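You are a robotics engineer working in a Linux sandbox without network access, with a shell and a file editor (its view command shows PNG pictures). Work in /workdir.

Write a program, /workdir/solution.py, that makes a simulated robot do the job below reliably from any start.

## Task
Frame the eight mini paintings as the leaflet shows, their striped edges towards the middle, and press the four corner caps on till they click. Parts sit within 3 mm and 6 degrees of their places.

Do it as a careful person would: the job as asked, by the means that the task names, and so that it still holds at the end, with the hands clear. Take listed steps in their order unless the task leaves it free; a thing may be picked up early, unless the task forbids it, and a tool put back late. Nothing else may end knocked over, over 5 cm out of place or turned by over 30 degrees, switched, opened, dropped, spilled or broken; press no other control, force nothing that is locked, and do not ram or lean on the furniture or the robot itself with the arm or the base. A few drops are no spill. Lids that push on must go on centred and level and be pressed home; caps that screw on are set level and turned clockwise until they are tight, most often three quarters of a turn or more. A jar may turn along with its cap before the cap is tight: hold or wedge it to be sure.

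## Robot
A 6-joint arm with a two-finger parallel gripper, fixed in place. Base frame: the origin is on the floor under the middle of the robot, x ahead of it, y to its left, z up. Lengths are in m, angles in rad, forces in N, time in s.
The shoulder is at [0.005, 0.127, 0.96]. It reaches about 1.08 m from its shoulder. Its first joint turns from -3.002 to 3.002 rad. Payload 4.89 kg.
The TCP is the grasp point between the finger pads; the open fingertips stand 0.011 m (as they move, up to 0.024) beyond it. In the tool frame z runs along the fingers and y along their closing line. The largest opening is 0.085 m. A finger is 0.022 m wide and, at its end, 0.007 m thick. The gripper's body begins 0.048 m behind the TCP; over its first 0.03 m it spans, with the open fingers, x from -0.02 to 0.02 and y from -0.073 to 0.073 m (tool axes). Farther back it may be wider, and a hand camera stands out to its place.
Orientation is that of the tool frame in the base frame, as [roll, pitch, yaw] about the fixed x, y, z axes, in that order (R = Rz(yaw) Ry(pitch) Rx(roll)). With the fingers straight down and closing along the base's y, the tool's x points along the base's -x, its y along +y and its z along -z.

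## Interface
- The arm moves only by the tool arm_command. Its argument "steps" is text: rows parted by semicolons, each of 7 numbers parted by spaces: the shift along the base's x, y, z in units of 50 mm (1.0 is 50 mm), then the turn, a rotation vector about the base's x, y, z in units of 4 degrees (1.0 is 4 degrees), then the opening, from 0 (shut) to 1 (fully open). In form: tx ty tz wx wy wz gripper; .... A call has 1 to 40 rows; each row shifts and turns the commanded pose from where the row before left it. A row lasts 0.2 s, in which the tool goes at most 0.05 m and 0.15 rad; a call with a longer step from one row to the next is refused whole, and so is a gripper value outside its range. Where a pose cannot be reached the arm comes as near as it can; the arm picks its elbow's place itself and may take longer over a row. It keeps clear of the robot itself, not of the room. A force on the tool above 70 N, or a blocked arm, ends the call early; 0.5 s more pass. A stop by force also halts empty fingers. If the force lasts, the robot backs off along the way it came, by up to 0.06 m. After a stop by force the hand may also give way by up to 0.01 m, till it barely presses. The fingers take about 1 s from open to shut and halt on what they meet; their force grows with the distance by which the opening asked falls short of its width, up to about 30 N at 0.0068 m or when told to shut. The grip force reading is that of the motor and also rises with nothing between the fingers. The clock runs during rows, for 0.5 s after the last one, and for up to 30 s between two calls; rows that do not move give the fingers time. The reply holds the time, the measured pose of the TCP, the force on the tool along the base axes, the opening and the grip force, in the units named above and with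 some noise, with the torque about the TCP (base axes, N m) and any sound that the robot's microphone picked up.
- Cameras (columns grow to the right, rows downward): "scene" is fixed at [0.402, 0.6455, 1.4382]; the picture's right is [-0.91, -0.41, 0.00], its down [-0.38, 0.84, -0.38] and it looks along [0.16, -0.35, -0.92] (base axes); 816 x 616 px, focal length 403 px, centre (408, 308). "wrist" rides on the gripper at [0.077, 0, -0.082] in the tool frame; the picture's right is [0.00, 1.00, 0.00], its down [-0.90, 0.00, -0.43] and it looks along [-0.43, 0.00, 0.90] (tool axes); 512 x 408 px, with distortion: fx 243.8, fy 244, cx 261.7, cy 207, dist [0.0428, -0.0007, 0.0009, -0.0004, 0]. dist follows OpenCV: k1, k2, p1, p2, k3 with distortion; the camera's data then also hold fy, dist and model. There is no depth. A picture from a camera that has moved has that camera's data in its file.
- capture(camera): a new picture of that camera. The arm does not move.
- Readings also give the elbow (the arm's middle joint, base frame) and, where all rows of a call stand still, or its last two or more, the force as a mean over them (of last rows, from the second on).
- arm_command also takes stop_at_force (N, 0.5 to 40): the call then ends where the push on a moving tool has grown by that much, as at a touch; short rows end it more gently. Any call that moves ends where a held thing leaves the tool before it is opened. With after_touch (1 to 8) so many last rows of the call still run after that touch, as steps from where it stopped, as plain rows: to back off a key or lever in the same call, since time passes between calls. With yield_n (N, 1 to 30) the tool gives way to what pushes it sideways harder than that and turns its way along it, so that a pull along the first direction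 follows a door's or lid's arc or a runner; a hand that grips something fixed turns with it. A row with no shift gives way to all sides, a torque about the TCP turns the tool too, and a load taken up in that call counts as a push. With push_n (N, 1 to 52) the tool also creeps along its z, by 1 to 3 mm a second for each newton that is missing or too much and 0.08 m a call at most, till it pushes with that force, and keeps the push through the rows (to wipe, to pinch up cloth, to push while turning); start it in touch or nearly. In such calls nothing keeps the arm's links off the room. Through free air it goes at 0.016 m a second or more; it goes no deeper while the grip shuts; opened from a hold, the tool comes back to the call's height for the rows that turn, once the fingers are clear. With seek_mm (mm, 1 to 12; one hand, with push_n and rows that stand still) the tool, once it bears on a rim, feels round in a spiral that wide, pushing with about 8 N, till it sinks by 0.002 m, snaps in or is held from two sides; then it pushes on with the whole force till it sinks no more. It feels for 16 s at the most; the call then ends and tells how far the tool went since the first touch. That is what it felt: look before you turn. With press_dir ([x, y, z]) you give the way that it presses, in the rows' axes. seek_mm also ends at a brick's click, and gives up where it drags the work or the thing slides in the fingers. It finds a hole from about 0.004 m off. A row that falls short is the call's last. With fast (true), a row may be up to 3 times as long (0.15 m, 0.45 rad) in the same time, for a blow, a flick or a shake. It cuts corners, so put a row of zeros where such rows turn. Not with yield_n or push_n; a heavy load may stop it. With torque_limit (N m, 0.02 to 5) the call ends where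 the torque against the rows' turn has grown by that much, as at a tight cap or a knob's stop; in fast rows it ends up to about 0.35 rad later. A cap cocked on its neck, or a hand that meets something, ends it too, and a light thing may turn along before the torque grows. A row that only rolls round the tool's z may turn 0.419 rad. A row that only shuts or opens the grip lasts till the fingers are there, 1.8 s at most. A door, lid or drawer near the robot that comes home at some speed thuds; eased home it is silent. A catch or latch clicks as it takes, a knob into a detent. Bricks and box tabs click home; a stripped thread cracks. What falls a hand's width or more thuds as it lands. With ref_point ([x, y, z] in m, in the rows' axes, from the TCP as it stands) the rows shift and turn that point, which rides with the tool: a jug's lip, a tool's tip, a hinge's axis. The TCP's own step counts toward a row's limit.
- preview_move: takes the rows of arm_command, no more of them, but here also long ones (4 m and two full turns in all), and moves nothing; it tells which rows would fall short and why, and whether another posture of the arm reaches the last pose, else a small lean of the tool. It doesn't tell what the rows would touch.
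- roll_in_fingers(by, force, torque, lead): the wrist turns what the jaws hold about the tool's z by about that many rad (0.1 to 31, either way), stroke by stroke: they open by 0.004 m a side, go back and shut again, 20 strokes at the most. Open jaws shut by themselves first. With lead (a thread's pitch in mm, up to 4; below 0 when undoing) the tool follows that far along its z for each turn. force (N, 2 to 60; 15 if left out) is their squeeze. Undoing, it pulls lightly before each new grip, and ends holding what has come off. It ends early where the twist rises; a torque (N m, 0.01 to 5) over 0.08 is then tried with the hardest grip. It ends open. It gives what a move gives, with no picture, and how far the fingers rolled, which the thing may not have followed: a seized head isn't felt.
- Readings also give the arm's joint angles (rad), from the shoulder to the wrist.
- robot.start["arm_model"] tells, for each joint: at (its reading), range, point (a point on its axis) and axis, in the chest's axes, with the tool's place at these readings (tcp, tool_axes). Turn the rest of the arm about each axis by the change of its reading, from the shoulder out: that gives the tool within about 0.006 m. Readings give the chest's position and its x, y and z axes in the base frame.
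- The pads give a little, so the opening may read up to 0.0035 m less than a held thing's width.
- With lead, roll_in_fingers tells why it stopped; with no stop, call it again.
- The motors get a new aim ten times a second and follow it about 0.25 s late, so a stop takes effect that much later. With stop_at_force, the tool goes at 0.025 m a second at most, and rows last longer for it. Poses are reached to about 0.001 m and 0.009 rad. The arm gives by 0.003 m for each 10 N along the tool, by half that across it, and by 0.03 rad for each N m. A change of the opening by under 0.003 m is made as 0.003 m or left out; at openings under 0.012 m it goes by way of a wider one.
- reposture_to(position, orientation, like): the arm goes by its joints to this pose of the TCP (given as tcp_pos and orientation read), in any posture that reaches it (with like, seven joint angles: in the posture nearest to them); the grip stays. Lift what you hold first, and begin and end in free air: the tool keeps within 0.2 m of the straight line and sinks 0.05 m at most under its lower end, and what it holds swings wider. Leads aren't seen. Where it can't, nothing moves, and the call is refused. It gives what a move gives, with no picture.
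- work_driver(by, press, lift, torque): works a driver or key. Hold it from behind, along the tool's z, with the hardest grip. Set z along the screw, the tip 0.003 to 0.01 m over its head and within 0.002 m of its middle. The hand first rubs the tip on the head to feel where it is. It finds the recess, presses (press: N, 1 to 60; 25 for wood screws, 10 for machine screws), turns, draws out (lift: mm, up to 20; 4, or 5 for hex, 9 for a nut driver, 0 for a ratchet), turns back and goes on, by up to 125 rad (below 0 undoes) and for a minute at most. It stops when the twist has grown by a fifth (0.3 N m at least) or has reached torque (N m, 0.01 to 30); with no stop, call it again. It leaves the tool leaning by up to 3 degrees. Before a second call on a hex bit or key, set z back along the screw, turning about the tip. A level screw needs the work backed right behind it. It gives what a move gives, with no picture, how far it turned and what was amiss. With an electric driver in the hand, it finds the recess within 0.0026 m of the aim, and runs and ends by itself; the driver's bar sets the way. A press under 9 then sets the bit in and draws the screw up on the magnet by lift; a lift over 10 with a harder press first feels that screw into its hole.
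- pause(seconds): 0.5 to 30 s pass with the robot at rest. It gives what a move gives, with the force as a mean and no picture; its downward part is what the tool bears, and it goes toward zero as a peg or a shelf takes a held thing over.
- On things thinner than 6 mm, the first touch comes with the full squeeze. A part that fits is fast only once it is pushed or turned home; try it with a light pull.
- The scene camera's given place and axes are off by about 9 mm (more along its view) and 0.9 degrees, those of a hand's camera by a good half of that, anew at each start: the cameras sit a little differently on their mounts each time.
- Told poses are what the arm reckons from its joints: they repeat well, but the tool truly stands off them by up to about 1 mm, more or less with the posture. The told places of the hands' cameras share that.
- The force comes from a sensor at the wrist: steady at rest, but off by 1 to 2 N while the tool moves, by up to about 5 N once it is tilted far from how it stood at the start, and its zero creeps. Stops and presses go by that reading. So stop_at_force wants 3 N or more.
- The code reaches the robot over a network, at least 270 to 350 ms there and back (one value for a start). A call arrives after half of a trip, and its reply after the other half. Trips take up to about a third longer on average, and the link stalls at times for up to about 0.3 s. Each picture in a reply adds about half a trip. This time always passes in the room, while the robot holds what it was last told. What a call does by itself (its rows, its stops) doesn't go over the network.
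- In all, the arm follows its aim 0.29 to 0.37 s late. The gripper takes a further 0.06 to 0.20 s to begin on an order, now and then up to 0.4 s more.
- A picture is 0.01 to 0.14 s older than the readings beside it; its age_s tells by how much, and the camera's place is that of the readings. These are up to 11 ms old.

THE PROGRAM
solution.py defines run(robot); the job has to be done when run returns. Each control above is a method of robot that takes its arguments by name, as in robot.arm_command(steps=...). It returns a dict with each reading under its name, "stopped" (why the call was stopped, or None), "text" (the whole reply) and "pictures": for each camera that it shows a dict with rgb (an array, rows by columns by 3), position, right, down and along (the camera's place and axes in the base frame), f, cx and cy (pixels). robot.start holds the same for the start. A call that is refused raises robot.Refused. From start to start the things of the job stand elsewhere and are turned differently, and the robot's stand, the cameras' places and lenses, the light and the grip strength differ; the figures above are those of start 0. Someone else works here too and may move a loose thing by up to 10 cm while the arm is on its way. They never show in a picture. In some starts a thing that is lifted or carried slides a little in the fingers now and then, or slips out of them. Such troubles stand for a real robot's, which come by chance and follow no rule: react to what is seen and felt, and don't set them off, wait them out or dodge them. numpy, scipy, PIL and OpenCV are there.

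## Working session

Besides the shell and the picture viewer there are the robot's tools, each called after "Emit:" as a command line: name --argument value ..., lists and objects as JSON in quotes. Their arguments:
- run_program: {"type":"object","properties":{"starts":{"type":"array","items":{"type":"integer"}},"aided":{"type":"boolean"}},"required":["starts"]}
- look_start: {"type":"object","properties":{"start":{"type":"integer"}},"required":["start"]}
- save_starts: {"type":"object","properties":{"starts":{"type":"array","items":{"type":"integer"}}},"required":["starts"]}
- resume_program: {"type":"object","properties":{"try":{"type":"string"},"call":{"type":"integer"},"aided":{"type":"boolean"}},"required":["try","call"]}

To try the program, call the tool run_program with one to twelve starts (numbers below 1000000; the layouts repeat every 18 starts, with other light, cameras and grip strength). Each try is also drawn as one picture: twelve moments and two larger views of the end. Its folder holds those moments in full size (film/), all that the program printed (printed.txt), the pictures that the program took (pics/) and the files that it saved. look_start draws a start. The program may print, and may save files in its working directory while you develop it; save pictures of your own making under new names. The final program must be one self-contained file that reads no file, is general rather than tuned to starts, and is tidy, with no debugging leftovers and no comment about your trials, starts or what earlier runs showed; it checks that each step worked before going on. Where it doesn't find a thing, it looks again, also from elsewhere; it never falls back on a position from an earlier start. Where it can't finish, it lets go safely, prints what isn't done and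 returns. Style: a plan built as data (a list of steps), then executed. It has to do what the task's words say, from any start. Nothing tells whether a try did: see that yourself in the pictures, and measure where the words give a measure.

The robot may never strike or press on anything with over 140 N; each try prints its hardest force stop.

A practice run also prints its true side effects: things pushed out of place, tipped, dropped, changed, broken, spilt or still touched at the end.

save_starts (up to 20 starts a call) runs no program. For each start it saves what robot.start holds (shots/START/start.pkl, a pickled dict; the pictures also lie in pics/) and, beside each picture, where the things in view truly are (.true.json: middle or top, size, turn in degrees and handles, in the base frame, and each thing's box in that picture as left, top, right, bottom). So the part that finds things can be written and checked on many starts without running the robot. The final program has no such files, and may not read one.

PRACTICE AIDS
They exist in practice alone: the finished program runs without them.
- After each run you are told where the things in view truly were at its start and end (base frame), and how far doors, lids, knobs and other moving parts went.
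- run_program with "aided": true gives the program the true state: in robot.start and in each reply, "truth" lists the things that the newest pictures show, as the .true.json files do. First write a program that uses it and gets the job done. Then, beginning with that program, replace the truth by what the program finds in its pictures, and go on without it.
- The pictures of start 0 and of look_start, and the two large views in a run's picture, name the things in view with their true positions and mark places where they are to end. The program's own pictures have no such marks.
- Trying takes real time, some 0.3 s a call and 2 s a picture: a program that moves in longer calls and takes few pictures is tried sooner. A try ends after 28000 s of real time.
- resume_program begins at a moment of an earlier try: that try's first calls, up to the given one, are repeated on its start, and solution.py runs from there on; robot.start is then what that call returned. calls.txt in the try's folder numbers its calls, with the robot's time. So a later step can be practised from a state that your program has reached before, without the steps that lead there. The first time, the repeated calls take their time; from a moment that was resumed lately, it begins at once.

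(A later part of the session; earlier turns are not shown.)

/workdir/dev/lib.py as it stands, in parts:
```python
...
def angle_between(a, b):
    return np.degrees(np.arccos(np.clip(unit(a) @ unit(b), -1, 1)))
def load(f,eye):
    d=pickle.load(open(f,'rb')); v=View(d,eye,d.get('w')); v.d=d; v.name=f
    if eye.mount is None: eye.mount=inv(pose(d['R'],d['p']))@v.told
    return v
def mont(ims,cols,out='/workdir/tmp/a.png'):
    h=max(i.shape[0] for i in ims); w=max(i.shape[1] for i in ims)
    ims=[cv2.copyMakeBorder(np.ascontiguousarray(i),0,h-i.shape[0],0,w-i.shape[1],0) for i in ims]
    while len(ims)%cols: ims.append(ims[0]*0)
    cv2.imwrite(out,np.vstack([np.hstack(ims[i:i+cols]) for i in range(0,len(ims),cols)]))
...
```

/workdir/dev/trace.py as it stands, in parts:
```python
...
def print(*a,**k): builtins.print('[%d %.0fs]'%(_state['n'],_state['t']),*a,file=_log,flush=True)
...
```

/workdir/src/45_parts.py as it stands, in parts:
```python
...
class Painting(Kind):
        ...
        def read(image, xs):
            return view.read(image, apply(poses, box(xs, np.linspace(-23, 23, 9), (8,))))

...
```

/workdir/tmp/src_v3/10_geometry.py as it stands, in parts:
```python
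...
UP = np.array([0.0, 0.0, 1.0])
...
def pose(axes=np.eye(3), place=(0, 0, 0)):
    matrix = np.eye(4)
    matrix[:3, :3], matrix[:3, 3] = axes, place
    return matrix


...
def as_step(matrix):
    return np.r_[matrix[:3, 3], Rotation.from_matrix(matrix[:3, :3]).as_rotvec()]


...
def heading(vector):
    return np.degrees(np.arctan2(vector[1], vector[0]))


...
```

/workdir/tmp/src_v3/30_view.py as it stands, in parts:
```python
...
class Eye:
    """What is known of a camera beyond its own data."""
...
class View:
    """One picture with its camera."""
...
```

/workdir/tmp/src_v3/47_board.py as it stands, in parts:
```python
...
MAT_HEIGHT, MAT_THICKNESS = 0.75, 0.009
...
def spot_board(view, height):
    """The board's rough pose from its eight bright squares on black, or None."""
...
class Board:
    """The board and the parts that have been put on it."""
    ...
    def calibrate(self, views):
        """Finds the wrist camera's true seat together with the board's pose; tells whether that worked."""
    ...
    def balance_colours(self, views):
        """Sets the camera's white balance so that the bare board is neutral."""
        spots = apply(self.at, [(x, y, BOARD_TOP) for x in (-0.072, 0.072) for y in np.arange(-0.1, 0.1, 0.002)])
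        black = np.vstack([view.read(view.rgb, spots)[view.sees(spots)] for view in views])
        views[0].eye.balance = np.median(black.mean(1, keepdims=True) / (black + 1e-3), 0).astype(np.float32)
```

View /workdir/runs/038_start76/film.png

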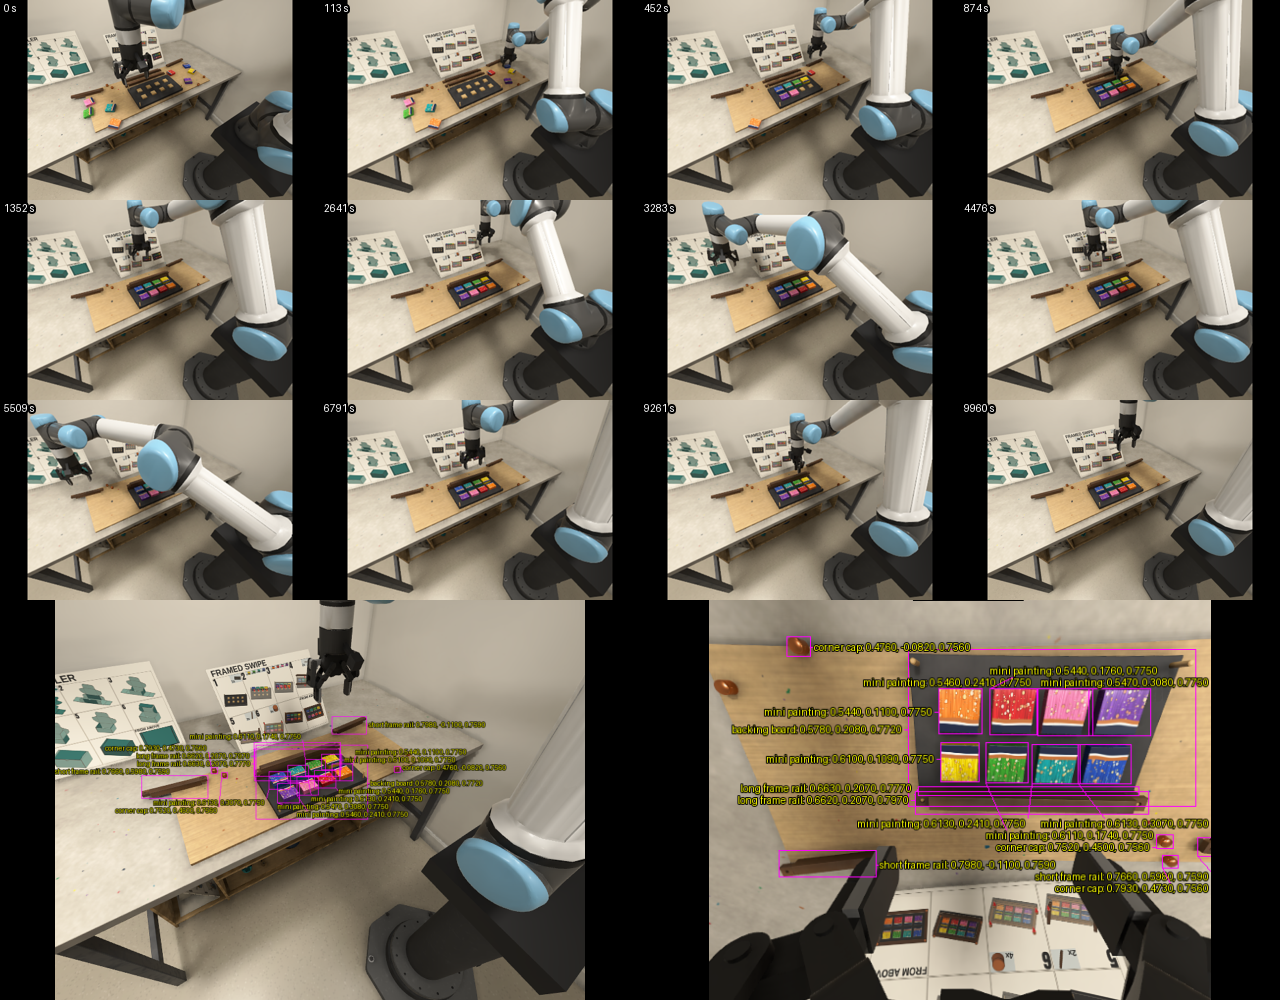

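```bash
cd /workdir && ls runs/038_start76 runs/038_start76/pics | head -30; ls runs/038_start76/pics | wc -l; cat runs/038_start76/printed.txt | head -20; sed -n 1,5p runs/038_start76/calls.txt | cut -c1-250; ls dev src tmp | head -120; df -h /workdir | tail -1
```

```text
runs/038_start76:
calls.txt
film
film.png
pics
printed.txt
solution.py

runs/038_start76/pics:
000_scene.json
000_scene.png
000_wrist.json
000_wrist.png
001_wrist.json
001_wrist.png
002_scene.json
002_scene.png
004_wrist.json
004_wrist.png
007_wrist.json
007_wrist.png
009_wrist.json
009_wrist.png
012_wrist.json
012_wrist.png
014_wrist.json
014_wrist.png
017_wrist.json
017_wrist.png
019_wrist.json
3760
Trying the far rail again: it is no longer where it was.
Trying the far rail again: it is no longer where it was.
Trying the far rail again: it is no longer where it was.
Trying the far rail again: it is no longer where it was.
Trying the far rail again: it is no longer where it was.
Stopped: the far rail could not be fitted. Not done: fit the far rail; fit the near rail; fit the left rail; fit the right rail; look for the caps; fit the far left cap; press the far left cap till it clicks; fit the far right cap; press the far right cap till it clicks; fit the near left cap; press the near left cap till it clicks; fit the near right cap; press the near right cap till it clicks; check that the paintings still sit.
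1 0.2 s capture
2 0.6 s capture
3 4.4 s arm_command
4 4.7 s capture
5 8.0 s arm_command
dev:
base.py
build.sh
cal.py
capfeel.py
dragtest.py
e1.py
e2.py
e3.py
e3b.py
e4.py
e5.py
e6.py
e7.py
ed.py
fitgeo.py
fliptest.py
g0.py
g2.py
good_traced_025.py
inject.py
lg.sh
lib.py
mont.py
names.py
old_board.py
paintdrop.py
pset.py
quiet.py
railbench.py
raildrop.py
railpress.py
railsonly.py
rec.py
regrasp.py
replay.py
rerun.py
restore.py
rset.py
slides.py
sum.sh
tiptest.py
trace.py

src:
10_geometry.py
20_hand.py
30_view.py
35_map.py
45_parts.py
47_board.py
50_arm.py
55_ground.py
60_grasps.py
70_job.py
80_plan.py

tmp:
a.png
a.txt
all.txt
b.png
b.txt
c.png
e.py
final_v1.py
final_v2.py
from.py
gw.npz
m0.png
m1.png
m2.png
m3.png
m4.png
o.py
p.py
pl.py
r.py
sc.txt
sc1.txt
sc2.txt
seatcheck.py
src_before_feed
src_v3
t.py
t2.py
t3.py
t4.py
t5.py
t6.py
t7.py
v.py
/dev/vda        252G  5.4G   76G   7% /
```

```bash
cd /workdir && for f in dev/lib.py dev/replay.py dev/rerun.py dev/trace.py dev/restore.py dev/mont.py tmp/seatcheck.py dev/ed.py; do echo "=== $f"; cat $f; done
```

```text
=== dev/lib.py
import glob,pickle,sys,time,os
for _f in sorted(glob.glob('/workdir/src/*.py')): exec(compile(open(_f).read(),_f,'exec'))
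np.set_printoptions(precision=2,suppress=True,linewidth=200)
def angle_between(a, b):
    return np.degrees(np.arccos(np.clip(unit(a) @ unit(b), -1, 1)))
def load(f,eye):
    d=pickle.load(open(f,'rb')); v=View(d,eye,d.get('w')); v.d=d; v.name=f
    if eye.mount is None: eye.mount=inv(pose(d['R'],d['p']))@v.told
    return v
def mont(ims,cols,out='/workdir/tmp/a.png'):
    h=max(i.shape[0] for i in ims); w=max(i.shape[1] for i in ims)
    ims=[cv2.copyMakeBorder(np.ascontiguousarray(i),0,h-i.shape[0],0,w-i.shape[1],0) for i in ims]
    while len(ims)%cols: ims.append(ims[0]*0)
    cv2.imwrite(out,np.vstack([np.hstack(ims[i:i+cols]) for i in range(0,len(ims),cols)]))
def bgr(v): return np.ascontiguousarray(v.d['rgb'][:,:,::-1])
NAMES='blue teal green yellow purple pink red orange'.split()
def dataset(s):
    fix,mount,zoom,B=pickle.load(open(f'/workdir/data/cal{s}.pk','rb'))
    e=Eye(fix,mount,zoom); Board(B).balance_colours([load(f'/workdir/data/{s}/k{i}.pkl',e) for i in range(5)])
    return e,B,pickle.load(open(f'/workdir/data/{s}/truth.pkl','rb'))
def col(v,X):
    uv=v.project(X); ok=sample(v.clear,uv,cv2.INTER_NEAREST)>0
    return sample(v.rgb,uv)[ok]
def overlay(v,kind,at,size=240,text='',rgb=None):
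    px=v.project(np.vstack(kind.placed(at))); c=(px.max(0)+px.min(0))/2; h=(px.max(0)-px.min(0)).max()/2*1.15+8
    k=size/2/h; A=np.array([[k,0,size/2-k*c[0]],[0,k,size/2-k*c[1]]])
    im=cv2.warpAffine(np.clip(v.rgb[...,::-1],0,255).astype(np.uint8),A,(size,size),flags=cv2.INTER_CUBIC)
    for p in v.project(apply(at,outline(v,at,kind.solids,max(1.5,4/k)).points)):
        cv2.circle(im,tuple(np.round((A@[*p,1])*16).astype(int)),8,(0,255,0),-1,cv2.LINE_AA,4)
    cv2.putText(im,text,(2,12),0,.42,(255,255,0),1); return im
=== dev/replay.py
# exec after lib.py: rebuild eye/board from a try's records
exec(open('/workdir/dev/rec.py').read())
import re
class Try:
    def __init__(s,folder):
        s.folder=glob.glob('/workdir/runs/'+folder)[0]; s.R=records(s.folder); s.log=open(s.folder+'/log.txt').read().split('\n'); s.eye=Eye()
        s.states=_all(s.folder+'/states.pkl'); s.eye=Eye(**s.states[0][1]); s.at(0)
    def at(s,i):
        n,e,B,names,mid,leaf=([x for x in s.states if x[0]<=i] or s.states[:1])[-1]
        s.board=Board(B); s.board.filled=[x for x in PAINTING_SEATS+RAIL_SEATS+CAP_SEATS if x.name in names]
        L=None
        if leaf: L=Leaflet.__new__(Leaflet); vars(L).update(leaf)
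        s.around=Surroundings(mid,L); return s.board
    def last(s,i): return next(s.R[k][2] for k in range(i,-1,-1) if 'tcp_pos' in s.R[k][2])
    def tool(s,i): o=s.last(i); return pose(Rotation.from_euler('xyz',o['orientation']).as_matrix(),o['tcp_pos'])
    def view(s,i): v=View(s.R[i][2]['pictures']['wrist'],s.eye,s.last(i)['gripper_width']); v.d=s.R[i][2]['pictures']['wrist']; v.truth=s.R[i][2].get('truth'); v.i=i; return v
    def views(s,i,n=3): return [s.view(k) for k in [k for k in range(i,0,-1) if s.R[k][0]=='capture'][:n][::-1]]
    def lines(s,pat): return [(int(l[1:].split()[0]),l) for l in s.log if re.search(pat,l) and l[:1]=='[']
    def seat(s,i):
        name=[l for n,l in s.lines('=====') if n<i][-1].split('===== ')[1]; S=PAINTING_SEATS+RAIL_SEATS+CAP_SEATS
        k=[x.name for x in S].index(name); s.board.filled=S[:k]; return S[k]
def draw_edges(v,E,at,k=2):
    im=cv2.resize(bgr(v),None,fx=k,fy=k,interpolation=cv2.INTER_CUBIC)
    for e in E:
        for p,m in zip(e.found,e.misses(at)): cv2.circle(im,tuple(np.round(((p+.5)*k-.5)*16).astype(int)),24,(0,255,0) if abs(m)<.7 else (0,0,255) if m>0 else (255,0,0),-1,cv2.LINE_AA,4)
    return im
=== dev/rerun.py
# usage: rerun.py program.py runs/NNN_startS : feeds the recorded replies to the program, compares its calls
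import sys,pickle,resource,time,os,cv2,numpy as np
prog,folder=sys.argv[1:3]
f=open(folder+'/rec.pkl','rb')
def nxt():
    n,k,o=pickle.load(f)
    for d in o['pictures'].values(): d['rgb']=np.ascontiguousarray(cv2.imread(folder+'/'+d['file'])[...,::-1])
    return n,k,o
class Diverged(BaseException): pass
class R:
    Refused=type('Refused',(Exception,),{})
    def __init__(s): s.start=nxt()[2]; s.n=0; s.worst=0; s.mem=[]; s.t=time.process_time(); s.gap=0
    def __getattr__(s,name):
        def call(**k):
            s.gap=max(s.gap,time.process_time()-s.t)
            n,k0,o=nxt(); s.n+=1; s.mem.append(rss())
            if n!=name or set(k)!=set(k0): raise Diverged(f'{s.n} {name} vs {n}')
            if 'steps' in k:
                a,b=[np.array([r.split() for r in x['steps'].split(';')],float) for x in (k,k0)]
                d=abs(a[:,:6].sum(0)-b[:,:6].sum(0))*[50,50,50,4,4,4]; s.worst=max(s.worst,d.max())
                if d.max()>3: raise Diverged(f'{s.n} {d}')
            s.t=time.process_time()
            return o
        return call
g={'__name__':'__main__'}; exec(compile(open(prog).read(),prog,'exec'),g); base=rss()
r=R()
try: g['run'](r)
except Diverged as e: print('diverged',e)
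print('calls',r.n,'worst diff %.3f'%r.worst,'base',base,'mean rss',int(np.mean(r.mem)),'peak',resource.getrusage(0).ru_maxrss//1024,'cpu %.0f'%time.process_time(),'longest gap %.1f'%r.gap,r.mem[::40])
=== dev/trace.py


# ---- development tracing
import pickle, builtins, traceback, time as _time
np.set_printoptions(precision=2,suppress=True,linewidth=220)
_log=open('log.txt','w'); _state={'n':0,'t':0,'k':0}
def print(*a,**k): builtins.print('[%d %.0fs]'%(_state['n'],_state['t']),*a,file=_log,flush=True)
def angle_between(a, b):
    return np.degrees(np.arccos(np.clip(unit(a) @ unit(b), -1, 1)))
def _p(at): return '(%.4f %.4f %.4f yaw %.1f tilt %.1f)'%(*at[:3,3],heading(at[:3,0]),angle_between(at[:3,2],UP))
def _d(a,b):
    m=as_step(inv(a)@b); return '%s mm %s deg'%(m[:3]*1000,np.degrees(m[3:]))
def _overlay(v,solids,at,size=300):
    px=np.clip(v.project(np.vstack([apply(at,s) for s in solids])),0,[512,408]); c=(px.max(0)+px.min(0))/2; h=(px.max(0)-px.min(0)).max()/2*1.15+25
    k=size/2/h; A=np.array([[k,0,size/2-k*c[0]],[0,k,size/2-k*c[1]]])
    im=cv2.warpAffine(np.clip(v.rgb[...,::-1],0,255).astype(np.uint8),A,(size,size),flags=cv2.INTER_CUBIC)
    for p in v.project(apply(at,outline(v,at,solids,max(1.5,4/k)).points)):
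        cv2.circle(im,tuple(np.round((A@[*p,1])*16).astype(int)),8,(0,255,0),-1,cv2.LINE_AA,4)
    return im
def _save(name,views,solids,at):
    ims=[_overlay(v,solids,at) for v in views]; cv2.putText(ims[0],'%d %s'%(_state['n'],name),(2,12),0,.45,(255,255,0),1)
    cv2.imwrite('dbg_%04d_%s.jpg'%(_state['n'],name),np.hstack(ims))
def _slim(o):
    o=dict(o); P={}
    for c,d in (o.get('pictures') or {}).items():
        P[c]={a:b for a,b in d.items() if a!='rgb'}; P[c]['file']='im_%04d_%s.png'%(_state['n'],c)
        cv2.imwrite(P[c]['file'],np.asarray(d['rgb'])[...,::-1],[cv2.IMWRITE_PNG_COMPRESSION,1])
    o['pictures']=P; return o
class _Rec:
    def __init__(s,r):
        s.r=r; s.start=r.start; s.Refused=r.Refused; s.f=open('rec.pkl','wb'); pickle.dump(('start',{},_slim(r.start)),s.f)
    def __getattr__(s,name):
        def call(**k):
            o=getattr(s.r,name)(**k); _state['n']+=1; _state['t']=o.get('time',_state['t']); _state['truth']=o.get('truth',[])
            pickle.dump((name,k,_slim(o)),s.f); s.f.flush()
            extra={a:b for a,b in o.items() if a not in('time','tcp_pos','orientation','contact_force','torque','gripper_width','grip_force','stopped','text','pictures','joint angles','elbow','chest position','chest axes','truth','mean force') and not a.startswith('joints allow')}
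            if name!='capture' and (o['stopped'] or o.get('heard') or k.get('stop_at_force',0)>6 or 'push_n' in k or norm(o['contact_force'])>6):
                print('   ',{a:b for a,b in k.items() if a!='steps'},o['tcp_pos'],'F',o['contact_force'],'T',o['torque'],'w',o['gripper_width'],str(o['stopped'])[:42],o.get('heard',''),o.get('mean force',''))
            return o
        return call
def _wrap(cls,name,after=None,before=None):
    f=getattr(cls,name) if cls else globals()[name]
    def g(*a,**k):
        b=before(*a,**k) if before else None
        r=f(*a,**k)
        if after: after(r,b,*a,**k)
        return r
    setattr(cls,name,g) if cls else globals().__setitem__(name,g)
for _c in (Painting,Rail,Cap):
    _wrap(_c,'measure',lambda r,b,s,v,*_:(print('  measure',s.name,_p(r.at),'share %.2f'%r.share,_truth(s,r.at)),_save('measure',v,s.solids,r.at)))
_wrap(Kind,'fitted',lambda r,b,s,v,g,*a,**k:_state.update(last=(r,s,v,g)))
_wrap(Board,'fitted',lambda r,b,s,v,g,*a,**k:(print('  board',_d(s.at,r.at),'share %.2f'%r.share,len(v))))
_wrap(Board,'calibrate',lambda r,b,s,v:print('calibrate',r,_p(s.at),_d(np.eye(4),v[0].eye.fix),v[0].eye.zoom))
_wrap(None,'spot_leaflet',lambda r,b,*a:print('leaflet',r and (_p(inv(r.frame)),r.slope,r.ridge,r.sides)))
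_wrap(Workplace,'survey',None,lambda s:print('survey'))
_wrap(Workplace,'examine',None,lambda s,k,r,*a:print(' examine',k.name,_p(r)))
def _mv(r,b,*a):
    g=r.grasp; h=inv(g.frame)@g.tool
    print('  move final',r.final,'cost %.1f/%.1f'%(g.cost,r.cost),'lean %.0f'%np.degrees(np.arcsin(-h[2,0])),'tcp',h[:3,3]*1000,'slack %.0f'%((g.opening-g.width)*1000),'roll %.0f/%.0f'%(roll_of(g.tool),roll_of(tool_for(g,r.goal))),'tooltilt %.0f/%.0f'%(angle_between(g.tool[:3,2],-UP),angle_between(tool_for(g,r.goal)[:3,2],-UP)),'goal',_p(r.goal),'cpu %.1f'%(_time.process_time()-b))
_wrap(None,'choose_move',_mv,lambda *a:_time.process_time())
def _truth(kind,at):
    key={'Painting':'mini painting','Cap':'corner cap'}.get(type(kind).__name__) or kind.name.replace(' ',' frame ')
    c=[t for t in _state.get('truth',[]) if t['name']==key]
    if not c: return ''
    t=min(c,key=lambda t:norm(t['centre']-at[:3,3])); e=t['centre']-at[:3,3]
    return '' if norm(e)>0.03 else 'TRUE-est %s yaw %.1f tilt %s'%(e*1000,wrap(t['yaw']-heading(at[:3,0]),90),t['tilt'])
def _pk(r,b,*a):
    f,s,v,g=_state['last']; print('  picked; precheck %.1f mm'%(norm((g-f.at)[:3,3])*1000),'share %.2f'%f.share,'w %.4f'%a[0].arm.width)
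_wrap(Framer,'pick',_pk)
def _cl(r,b,s,v):
    s=s.arm; m=as_step(s.in_hand@inv(b)); print('  in hand',(s.in_hand-b)[:3,3]*1000,np.degrees(m[3:]),'share %.2f prior %.2f'%(s.held.fitted([v],s.held_at,[0]*6,()).share,s.held.fitted([v],s.tool@b,[0]*6,()).share),'toolx',s.tool[:2,0],_truth(s.held,s.tool@b)); _save('hand',[v],s.held.solids,s.held_at)
_wrap(Framer,'check_load',_cl,lambda s,v:s.arm.in_hand.copy())
_wrap(None,'best_fit',lambda r,*a:_state.update(best=r))
def _ls(r,b,s,seat,v):
    f=_state['best']; (r or f.share>.4 or len(v)==2) and print('  sits',seat.name,r,_d(s.board.at@seat.at,f.at),'share %.2f'%f.share,seat.kind.right_way(v,f.at))
    if not r and len(v)==2: _save('notsit',v,seat.kind.solids,f.at)
_wrap(Framer,'looks_seated',_ls)
_wrap(Framer,'feed_in',lambda r,b,s,seat:print('  fed',r,'calls',_state['n']-b,np.array(s.off_seat(seat)[:2])*1000),lambda *a:_state['n'])
_wrap(Ground,'way_out',lambda r,b,*a:print('  way out',r if r is None else r*1000))
_wrap(Framer,'free_high_end',lambda r,b,s,g:print('  FREE high end; slope was %.1f'%np.degrees(as_step(inv(g)@b@s.arm.in_hand)[4])),lambda s,g:s.arm.tool.copy())
_wrap(Framer,'fit_part',None,lambda s,st,*a:print('=====',st.name))
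_wrap(Framer,'let_go',None,lambda s,*a:s.arm.held and print('  let go at',(inv(s.board.at)@s.arm.held_at)[:3,3]*1000))
_wrap(Arm,'settle',lambda r,b,s,g:print('  settled after',_state['n']-b,_d(g,s.tool)),lambda *a:_state['n'])
def _dump(s,*a):
    pickle.dump((_state['n'],vars(s.arm.eye),s.board.at,[x.name for x in s.board.filled],s.around.middle,s.around.leaflet and vars(s.around.leaflet)),_sf); _sf.flush()
_sf=open('states.pkl','wb')
for _n in ('examine','survey','sits','check_load'): _wrap(Workplace if hasattr(Workplace,_n) else Framer,_n,None,_dump)
_run=run
def run(robot):
    try: _run(_Rec(robot))
    except Exception: print(traceback.format_exc()); builtins.print('EXC',traceback.format_exc()[-300:])
    print('cpu',_time.process_time())
=== dev/restore.py

def _restore(s,folder,call):
    f=open('/workdir/runs/'+folder+'/states.pkl','rb'); st=None
    while True:
        try: x=pickle.load(f)
        except EOFError: break
        if x[0]<=call: st=x
    n,e,B,names,mid,leaf=st
    vars(s.arm.eye).update(e); s.board=Board(B); s.board.filled=[x for x in PAINTING_SEATS+RAIL_SEATS+CAP_SEATS if x.name in names]
    L=Leaflet.__new__(Leaflet); vars(L).update(leaf); s.around=Surroundings(mid,L)
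_run2=run
def run(robot):
    try: _run2(robot)
    except SystemExit: pass
=== dev/mont.py
import sys,cv2,numpy as np
out,cols,sc=sys.argv[1],int(sys.argv[2]),float(sys.argv[3])
ims=[]
for f in sys.argv[4:]:
    i=cv2.imread(f); i=cv2.resize(i,None,fx=sc,fy=sc,interpolation=cv2.INTER_CUBIC if sc>1 else cv2.INTER_AREA)
    cv2.putText(i,'/'.join(f.split('/')[-2:])[-28:],(3,14),0,0.45,(0,255,255),1); ims.append(i)
h=max(i.shape[0] for i in ims); w=max(i.shape[1] for i in ims)
ims=[cv2.copyMakeBorder(i,0,h-i.shape[0],0,w-i.shape[1],0) for i in ims]
while len(ims)%cols: ims.append(ims[0]*0)
cv2.imwrite(out,np.vstack([np.hstack(ims[i:i+cols]) for i in range(0,len(ims),cols)]))
=== tmp/seatcheck.py
exec(open('/workdir/dev/lib.py').read()); exec(open('/workdir/dev/replay.py').read())
import json
def hyps(kind):
    if isinstance(kind,Rail):
        return [turn('z',w)@shift(z=h/2)@turn('y',np.degrees(h/(kind.size[0]-0.02))) for w in (0,180) for h in (0.01,0.02)]
    return [turn('z',w)@shift(z=0.006)@turn('y',14)@turn('z',-w) for w in (0,90,180,270)]+[shift(z=0.01)]
def judge(name,seat,at,views):
    kind=seat.kind; out=[]
    for h in [np.eye(4)]+hyps(kind):
        f=kind.fitted(views,at@h,LOOSE,(4,3,2,2)); m=as_step(inv(at)@f.at)
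        out.append((f.share,1000*max(norm(m[:3]),norm(m[4:])*(kind.size[0]/2-0.01))))
    off=max([s for s,w in out if w>=2.5],default=0); on=max([s for s,w in out if w<2.5],default=0)
    print(name,seat.name.replace(' ','_'),'first %.2f %.1f'%out[0],'on %.2f off %.2f margin %.2f'%(on,off,on-off),flush=True)
S={s.name:s for s in PAINTING_SEATS+RAIL_SEATS}
for folder in sys.argv[1:]:
    T=Try(os.path.basename(folder))
    for i,l in T.lines(r'sits .* (rail|painting)'):
        seat=S[' '.join(l.split('sits ')[1].split()[:2])]
        later=[x for x in T.states if x[0]>=i]; B=(later[0] if later else T.states[-1])[2]
        if later: judge(f'{folder[5:]} {i} {"True" in l.split("[")[1]}',seat,B@seat.at,T.views(i,2))
=== dev/ed.py
def sub(f,a,b,n=1):
    s=open(f).read(); assert s.count(a)>=1,(f,a); open(f,'w').write(s.replace(a,b) if n==0 else s.replace(a,b,n))
def between(f,start,end,new):
    s=open(f).read(); i=s.index(start); j=s.index(end,i) if end else len(s); open(f,'w').write(s[:i]+new+s[j:])
```

```bash
cd /workdir && sed -n 255,400p runs/038_start76/calls.txt | tr '\n' ';' | cut -c1-5000; cat runs/038_start76/pics/004_wrist.json
```

```text
255 539.7 s capture;256 542.5 s arm_command;257 542.8 s capture;258 545.0 s arm_command;259 545.3 s capture;260 552.8 s arm_command;261 553.1 s capture;262 556.0 s arm_command;263 556.3 s capture;264 559.2 s arm_command;265 559.5 s capture;266 562.6 s arm_command;267 562.9 s capture;268 565.6 s arm_command;269 566.0 s capture;270 568.5 s arm_command;271 568.8 s capture;272 571.7 s arm_command;273 572.0 s capture;274 575.1 s arm_command;275 575.4 s capture;276 578.5 s arm_command;277 578.8 s capture;278 581.8 s arm_command;279 582.2 s capture;280 587.2 s arm_command;281 587.5 s capture;282 591.7 s arm_command;283 592.0 s capture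;284 594.4 s arm_command;285 594.7 s capture;286 596.9 s arm_command;287 597.2 s capture;288 599.7 s arm_command;289 600.1 s capture;290 610.3 s arm_command;291 611.7 s arm_command;292 612.0 s capture;293 615.6 s arm_command;294 617.6 s arm_command;295 619.2 s arm_command;296 621.3 s arm_command;297 623.1 s arm_command;298 624.9 s arm_command;299 627.8 s arm_command;300 628.1 s capture;301 630.2 s arm_command;302 630.6 s capture;303 633.1 s arm_command;304 633.4 s capture;305 636.9 s arm_command;306 637.2 s capture;307 639.4 s arm_command;308 639.7 s capture;309 642.1 s arm_command;310 642.4 s capture;311 648.5 s arm_command;312 648.8 s capture;313 651.1 s arm_command;314 651.4 s capture;315 653.5 s arm_command;316 653.9 s capture;317 658.8 s arm_command;318 660.1 s arm_command;319 660.4 s capture;320 664.0 s arm_command;321 665.9 s arm_command;322 671.3 s arm_command;323 671.6 s capture;324 673.6 s arm_command;325 676.4 s arm_command;326 678.8 s arm_command;327 680.6 s arm_command;328 682.5 s arm_command;329 687.7 s arm_command;330 688.1 s capture;331 690.1 s arm_command;332 690.4 s capture;333 693.0 s arm_command;334 693.2 s capture;335 697.1 s arm_command;336 697.4 s capture;337 699.5 s arm_command;338 699.8 s capture;339 702.0 s arm_command;340 702.3 s capture;341 704.6 s arm_command;342 704.9 s capture;343 707.1 s arm_command;344 707.4 s capture;345 710.0 s arm_command;346 710.4 s capture;347 717.3 s arm_command;348 718.7 s arm_command;349 719.0 s capture;350 722.5 s arm_command;351 724.5 s arm_command;352 726.3 s arm_command;353 728.5 s arm_command;354 730.2 s arm_command;355 732.0 s arm_command;356 734.8 s arm_command;357 735.1 s capture;358 737.3 s arm_command;359 737.6 s capture;360 739.8 s arm_command;361 740.1 s capture;362 742.2 s arm_command;363 742.5 s capture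;364 746.0 s arm_command;365 746.3 s capture;366 748.8 s arm_command;367 749.2 s capture;368 751.8 s arm_command;369 752.1 s capture;370 754.8 s arm_command;371 755.1 s capture;372 757.6 s arm_command;373 758.0 s capture;374 760.7 s arm_command;375 761.0 s capture;376 763.5 s arm_command;377 763.8 s capture;378 766.4 s arm_command;379 766.6 s capture;380 769.5 s arm_command;381 769.8 s capture;382 772.6 s arm_command;383 772.9 s capture;384 777.4 s arm_command;385 777.7 s capture;386 782.4 s arm_command;387 782.7 s capture;388 784.6 s arm_command;389 785.0 s capture;390 786.9 s arm_command;391 787.2 s capture;392 797.9 s arm_command;393 799.3 s arm_command;394 799.9 s capture;395 803.4 s arm_command;396 805.6 s arm_command;397 808.0 s arm_command;398 808.3 s capture;399 810.9 s arm_command;400 811.2 s capture;
{"position": [0.4882, 0.2194, 1.1318], "right": [-0.0041, 1.0, 0.0002], "down": [0.9045, 0.0037, 0.4265], "along": [0.4265, 0.0019, -0.9045], "f": 243.8, "cx": 261.7, "cy": 207.0, "fy": 244.0, "dist": [0.0428, -0.0007, 0.0009, -0.0004, 0], "model": "radial", "age_s": 0.129}
```

Emit:
save_starts --starts '[76,81]'

```text
shots/76: start.pkl, pics/000_scene.true.json, pics/000_wrist.true.json
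shots/81: start.pkl, pics/000_scene.true.json, pics/000_wrist.true.json
```

```bash
cd /workdir && P=runs/038_start76/pics; python3 dev/mont.py tmp/a.png 4 0.8 $(for i in 283 285 287 289 292 300 302 304 306 308 310 312 314 316 319 323 330 332 334 336; do echo $P/${i}_wrist.png; done)
```

```text
[ WARN:0@0.006] global loadsave.cpp:275 findDecoder imread_('runs/038_start76/pics/283_wrist.png'): can't open/read file: check file path/integrity
Traceback (most recent call last):
  File "/workdir/dev/mont.py", line 5, in <module>
    i=cv2.imread(f); i=cv2.resize(i,None,fx=sc,fy=sc,interpolation=cv2.INTER_CUBIC if sc>1 else cv2.INTER_AREA)
                       ~~~~~~~~~~^^^^^^^^^^^^^^^^^^^^^^^^^^^^^^^^^^^^^^^^^^^^^^^^^^^^^^^^^^^^^^^^^^^^^^^^^^^^^^
cv2.error: OpenCV(4.12.0) /io/opencv/modules/imgproc/src/resize.cpp:4208: error: (-215:Assertion failed) !ssize.empty() in function 'resize'
```

View /workdir/tmp/a.png

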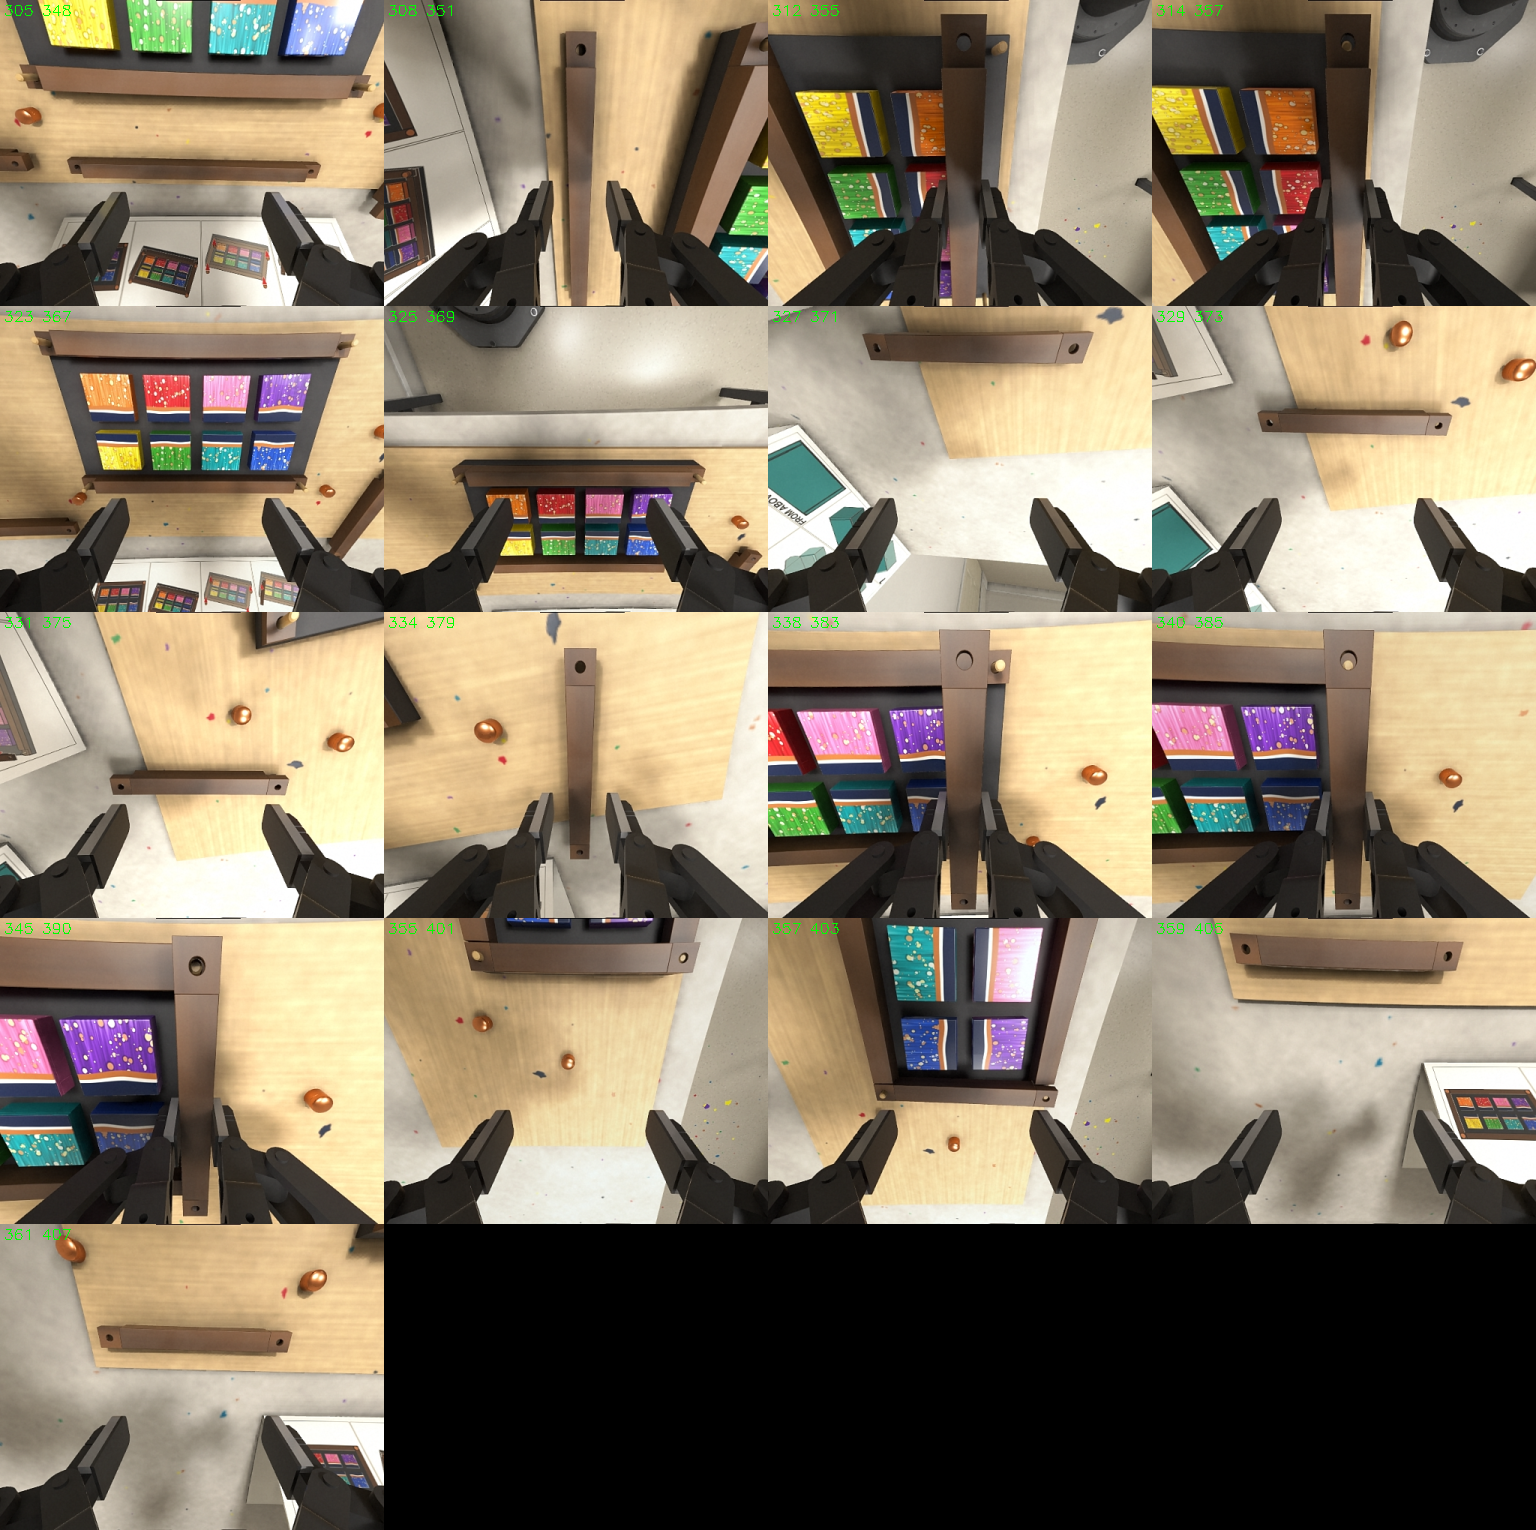

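```bash
cd /workdir && ls runs/038_start76/pics | grep png | sort -n | sed -n 1,200p | sed 's/_wrist.png//' | tr '\n' ' '; echo; grep capture runs/038_start76/calls.txt | cut -d' ' -f1 | sed -n 1,200p | tr '\n' ' '
```

```text
000_scene.png 000 001 002_scene.png 004 007 009 012 014 017 019 022 025 027 030 032 035 037 040 042 045 047 050 052 055 058 060 063 067 074 085 088 090 092 095 098 103 114 116 118 121 123 127 132 141 143 145 148 150 152 156 160 168 170 173 175 177 179 183 189 191 194 203 205 207 209 211 215 219 221 224 230 237 239 241 243 245 247 249 251 254 257 261 269 271 273 275 277 279 282 284 286 288 290 292 294 297 299 301 303 305 307 309 311 314 316 318 320 322 324 326 328 330 333 336 344 346 349 351 353 355 357 359 361 364 369 376 378 380 382 384 386 388 391 393 396 404 406 408 410 413 415 417 419 421 423 425 427 429 431 433 435 437 440 443 447 449 456 488 490 492 494 496 498 500 502 504 506 508 510 512 515 517 519 521 524 528 530 534 566 568 570 572 574 576 578 580 582 584 586 588 590 593 595 597 599 601 603 605 607 
1 2 4 6 8 10 12 14 16 18 20 22 24 26 28 30 32 34 36 38 40 42 44 46 48 50 53 58 67 69 71 73 75 78 82 91 93 95 97 99 102 106 114 116 118 120 122 124 127 131 138 140 142 144 146 148 151 156 158 160 168 170 172 174 176 179 183 185 187 193 199 201 203 205 207 209 211 213 215 218 222 229 231 233 235 237 239 241 243 245 247 249 251 253 255 257 259 261 263 265 267 269 271 273 275 277 279 281 283 285 287 289 292 300 302 304 306 308 310 312 314 316 319 323 330 332 334 336 338 340 342 344 346 349 357 359 361 363 365 367 369 371 373 375 377 379 381 383 385 387 389 391 394 398 400 407 437 439 441 443 445 447 449 451 453 455 457 459 461 463 465 467 469 472 476 478 481 512 514 516 518 520 522 524 526 528 530 532 534 536 538 540 542 544 546 548 550 552 554 556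 
```

```bash
cd /workdir && cat > dev/plain.py <<'E'
# exec after lib.py: pictures of an untraced try
import json
class Plain:
    def __init__(s,folder):
        s.folder=glob.glob('/workdir/runs/'+folder)[0]; n=int(s.folder.split('start')[-1])
        files=sorted(glob.glob(s.folder+'/pics/*.png'),key=lambda f:int(os.path.basename(f).split('_')[0]))[2:]
        calls=[int(l.split()[0]) for l in open(s.folder+'/calls.txt') if 'capture' in l]
        s.files=dict(zip(calls,files)); st=pickle.load(open(f'/workdir/shots/{n}/start.pkl','rb'))
        tool=pose(Rotation.from_euler('xyz',st['orientation']).as_matrix(),st['tcp_pos'])
        s.eye=Eye(); s.eye.mount=inv(tool)@s.view(1).told
        s.board=Board(spot_board(s.view(4),MAT_HEIGHT)); V=[s.view(i) for i in range(6,20,2)]
        print('calibrated',s.board.calibrate(V)); s.board.balance_colours(V)
    def view(s,i,w=0.085):
        d=json.load(open(s.files[i][:-3]+'json')); d['rgb']=np.ascontiguousarray(cv2.imread(s.files[i])[...,::-1])
        v=View(d,s.eye,w); v.d=d; v.i=i; return v
    def show(s,I,cols=4,k=0.75):
        ims=[]
        for i in I:
            im=cv2.resize(cv2.imread(s.files[i]),None,fx=k,fy=k,interpolation=cv2.INTER_AREA); cv2.putText(im,str(i),(2,14),0,.5,(0,255,0),1); ims.append(im)
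        mont(ims,cols)
def P(at): return '(%.4f %.4f %.4f yaw %.1f tilt %.1f)'%(*at[:3,3],heading(at[:3,0]),angle_between(at[:3,2],UP))
def D(a,b):
    m=as_step(inv(a)@b); return '%s mm %s deg'%(m[:3]*1000,np.degrees(m[3:]))
E
cat > tmp/t.py <<'E'
exec(open('/workdir/dev/lib.py').read()); exec(open('/workdir/dev/plain.py').read())
T=Plain('038_start76'); print(P(T.board.at),T.eye.balance)
T.show([i for i in T.files if 285<=i<=361][:28])
E
python3 tmp/t.py
```

```text
calibrated True
(0.5828 0.2079 0.7480 yaw -0.6 tilt 0.0) [0.95 1.   1.05]
```

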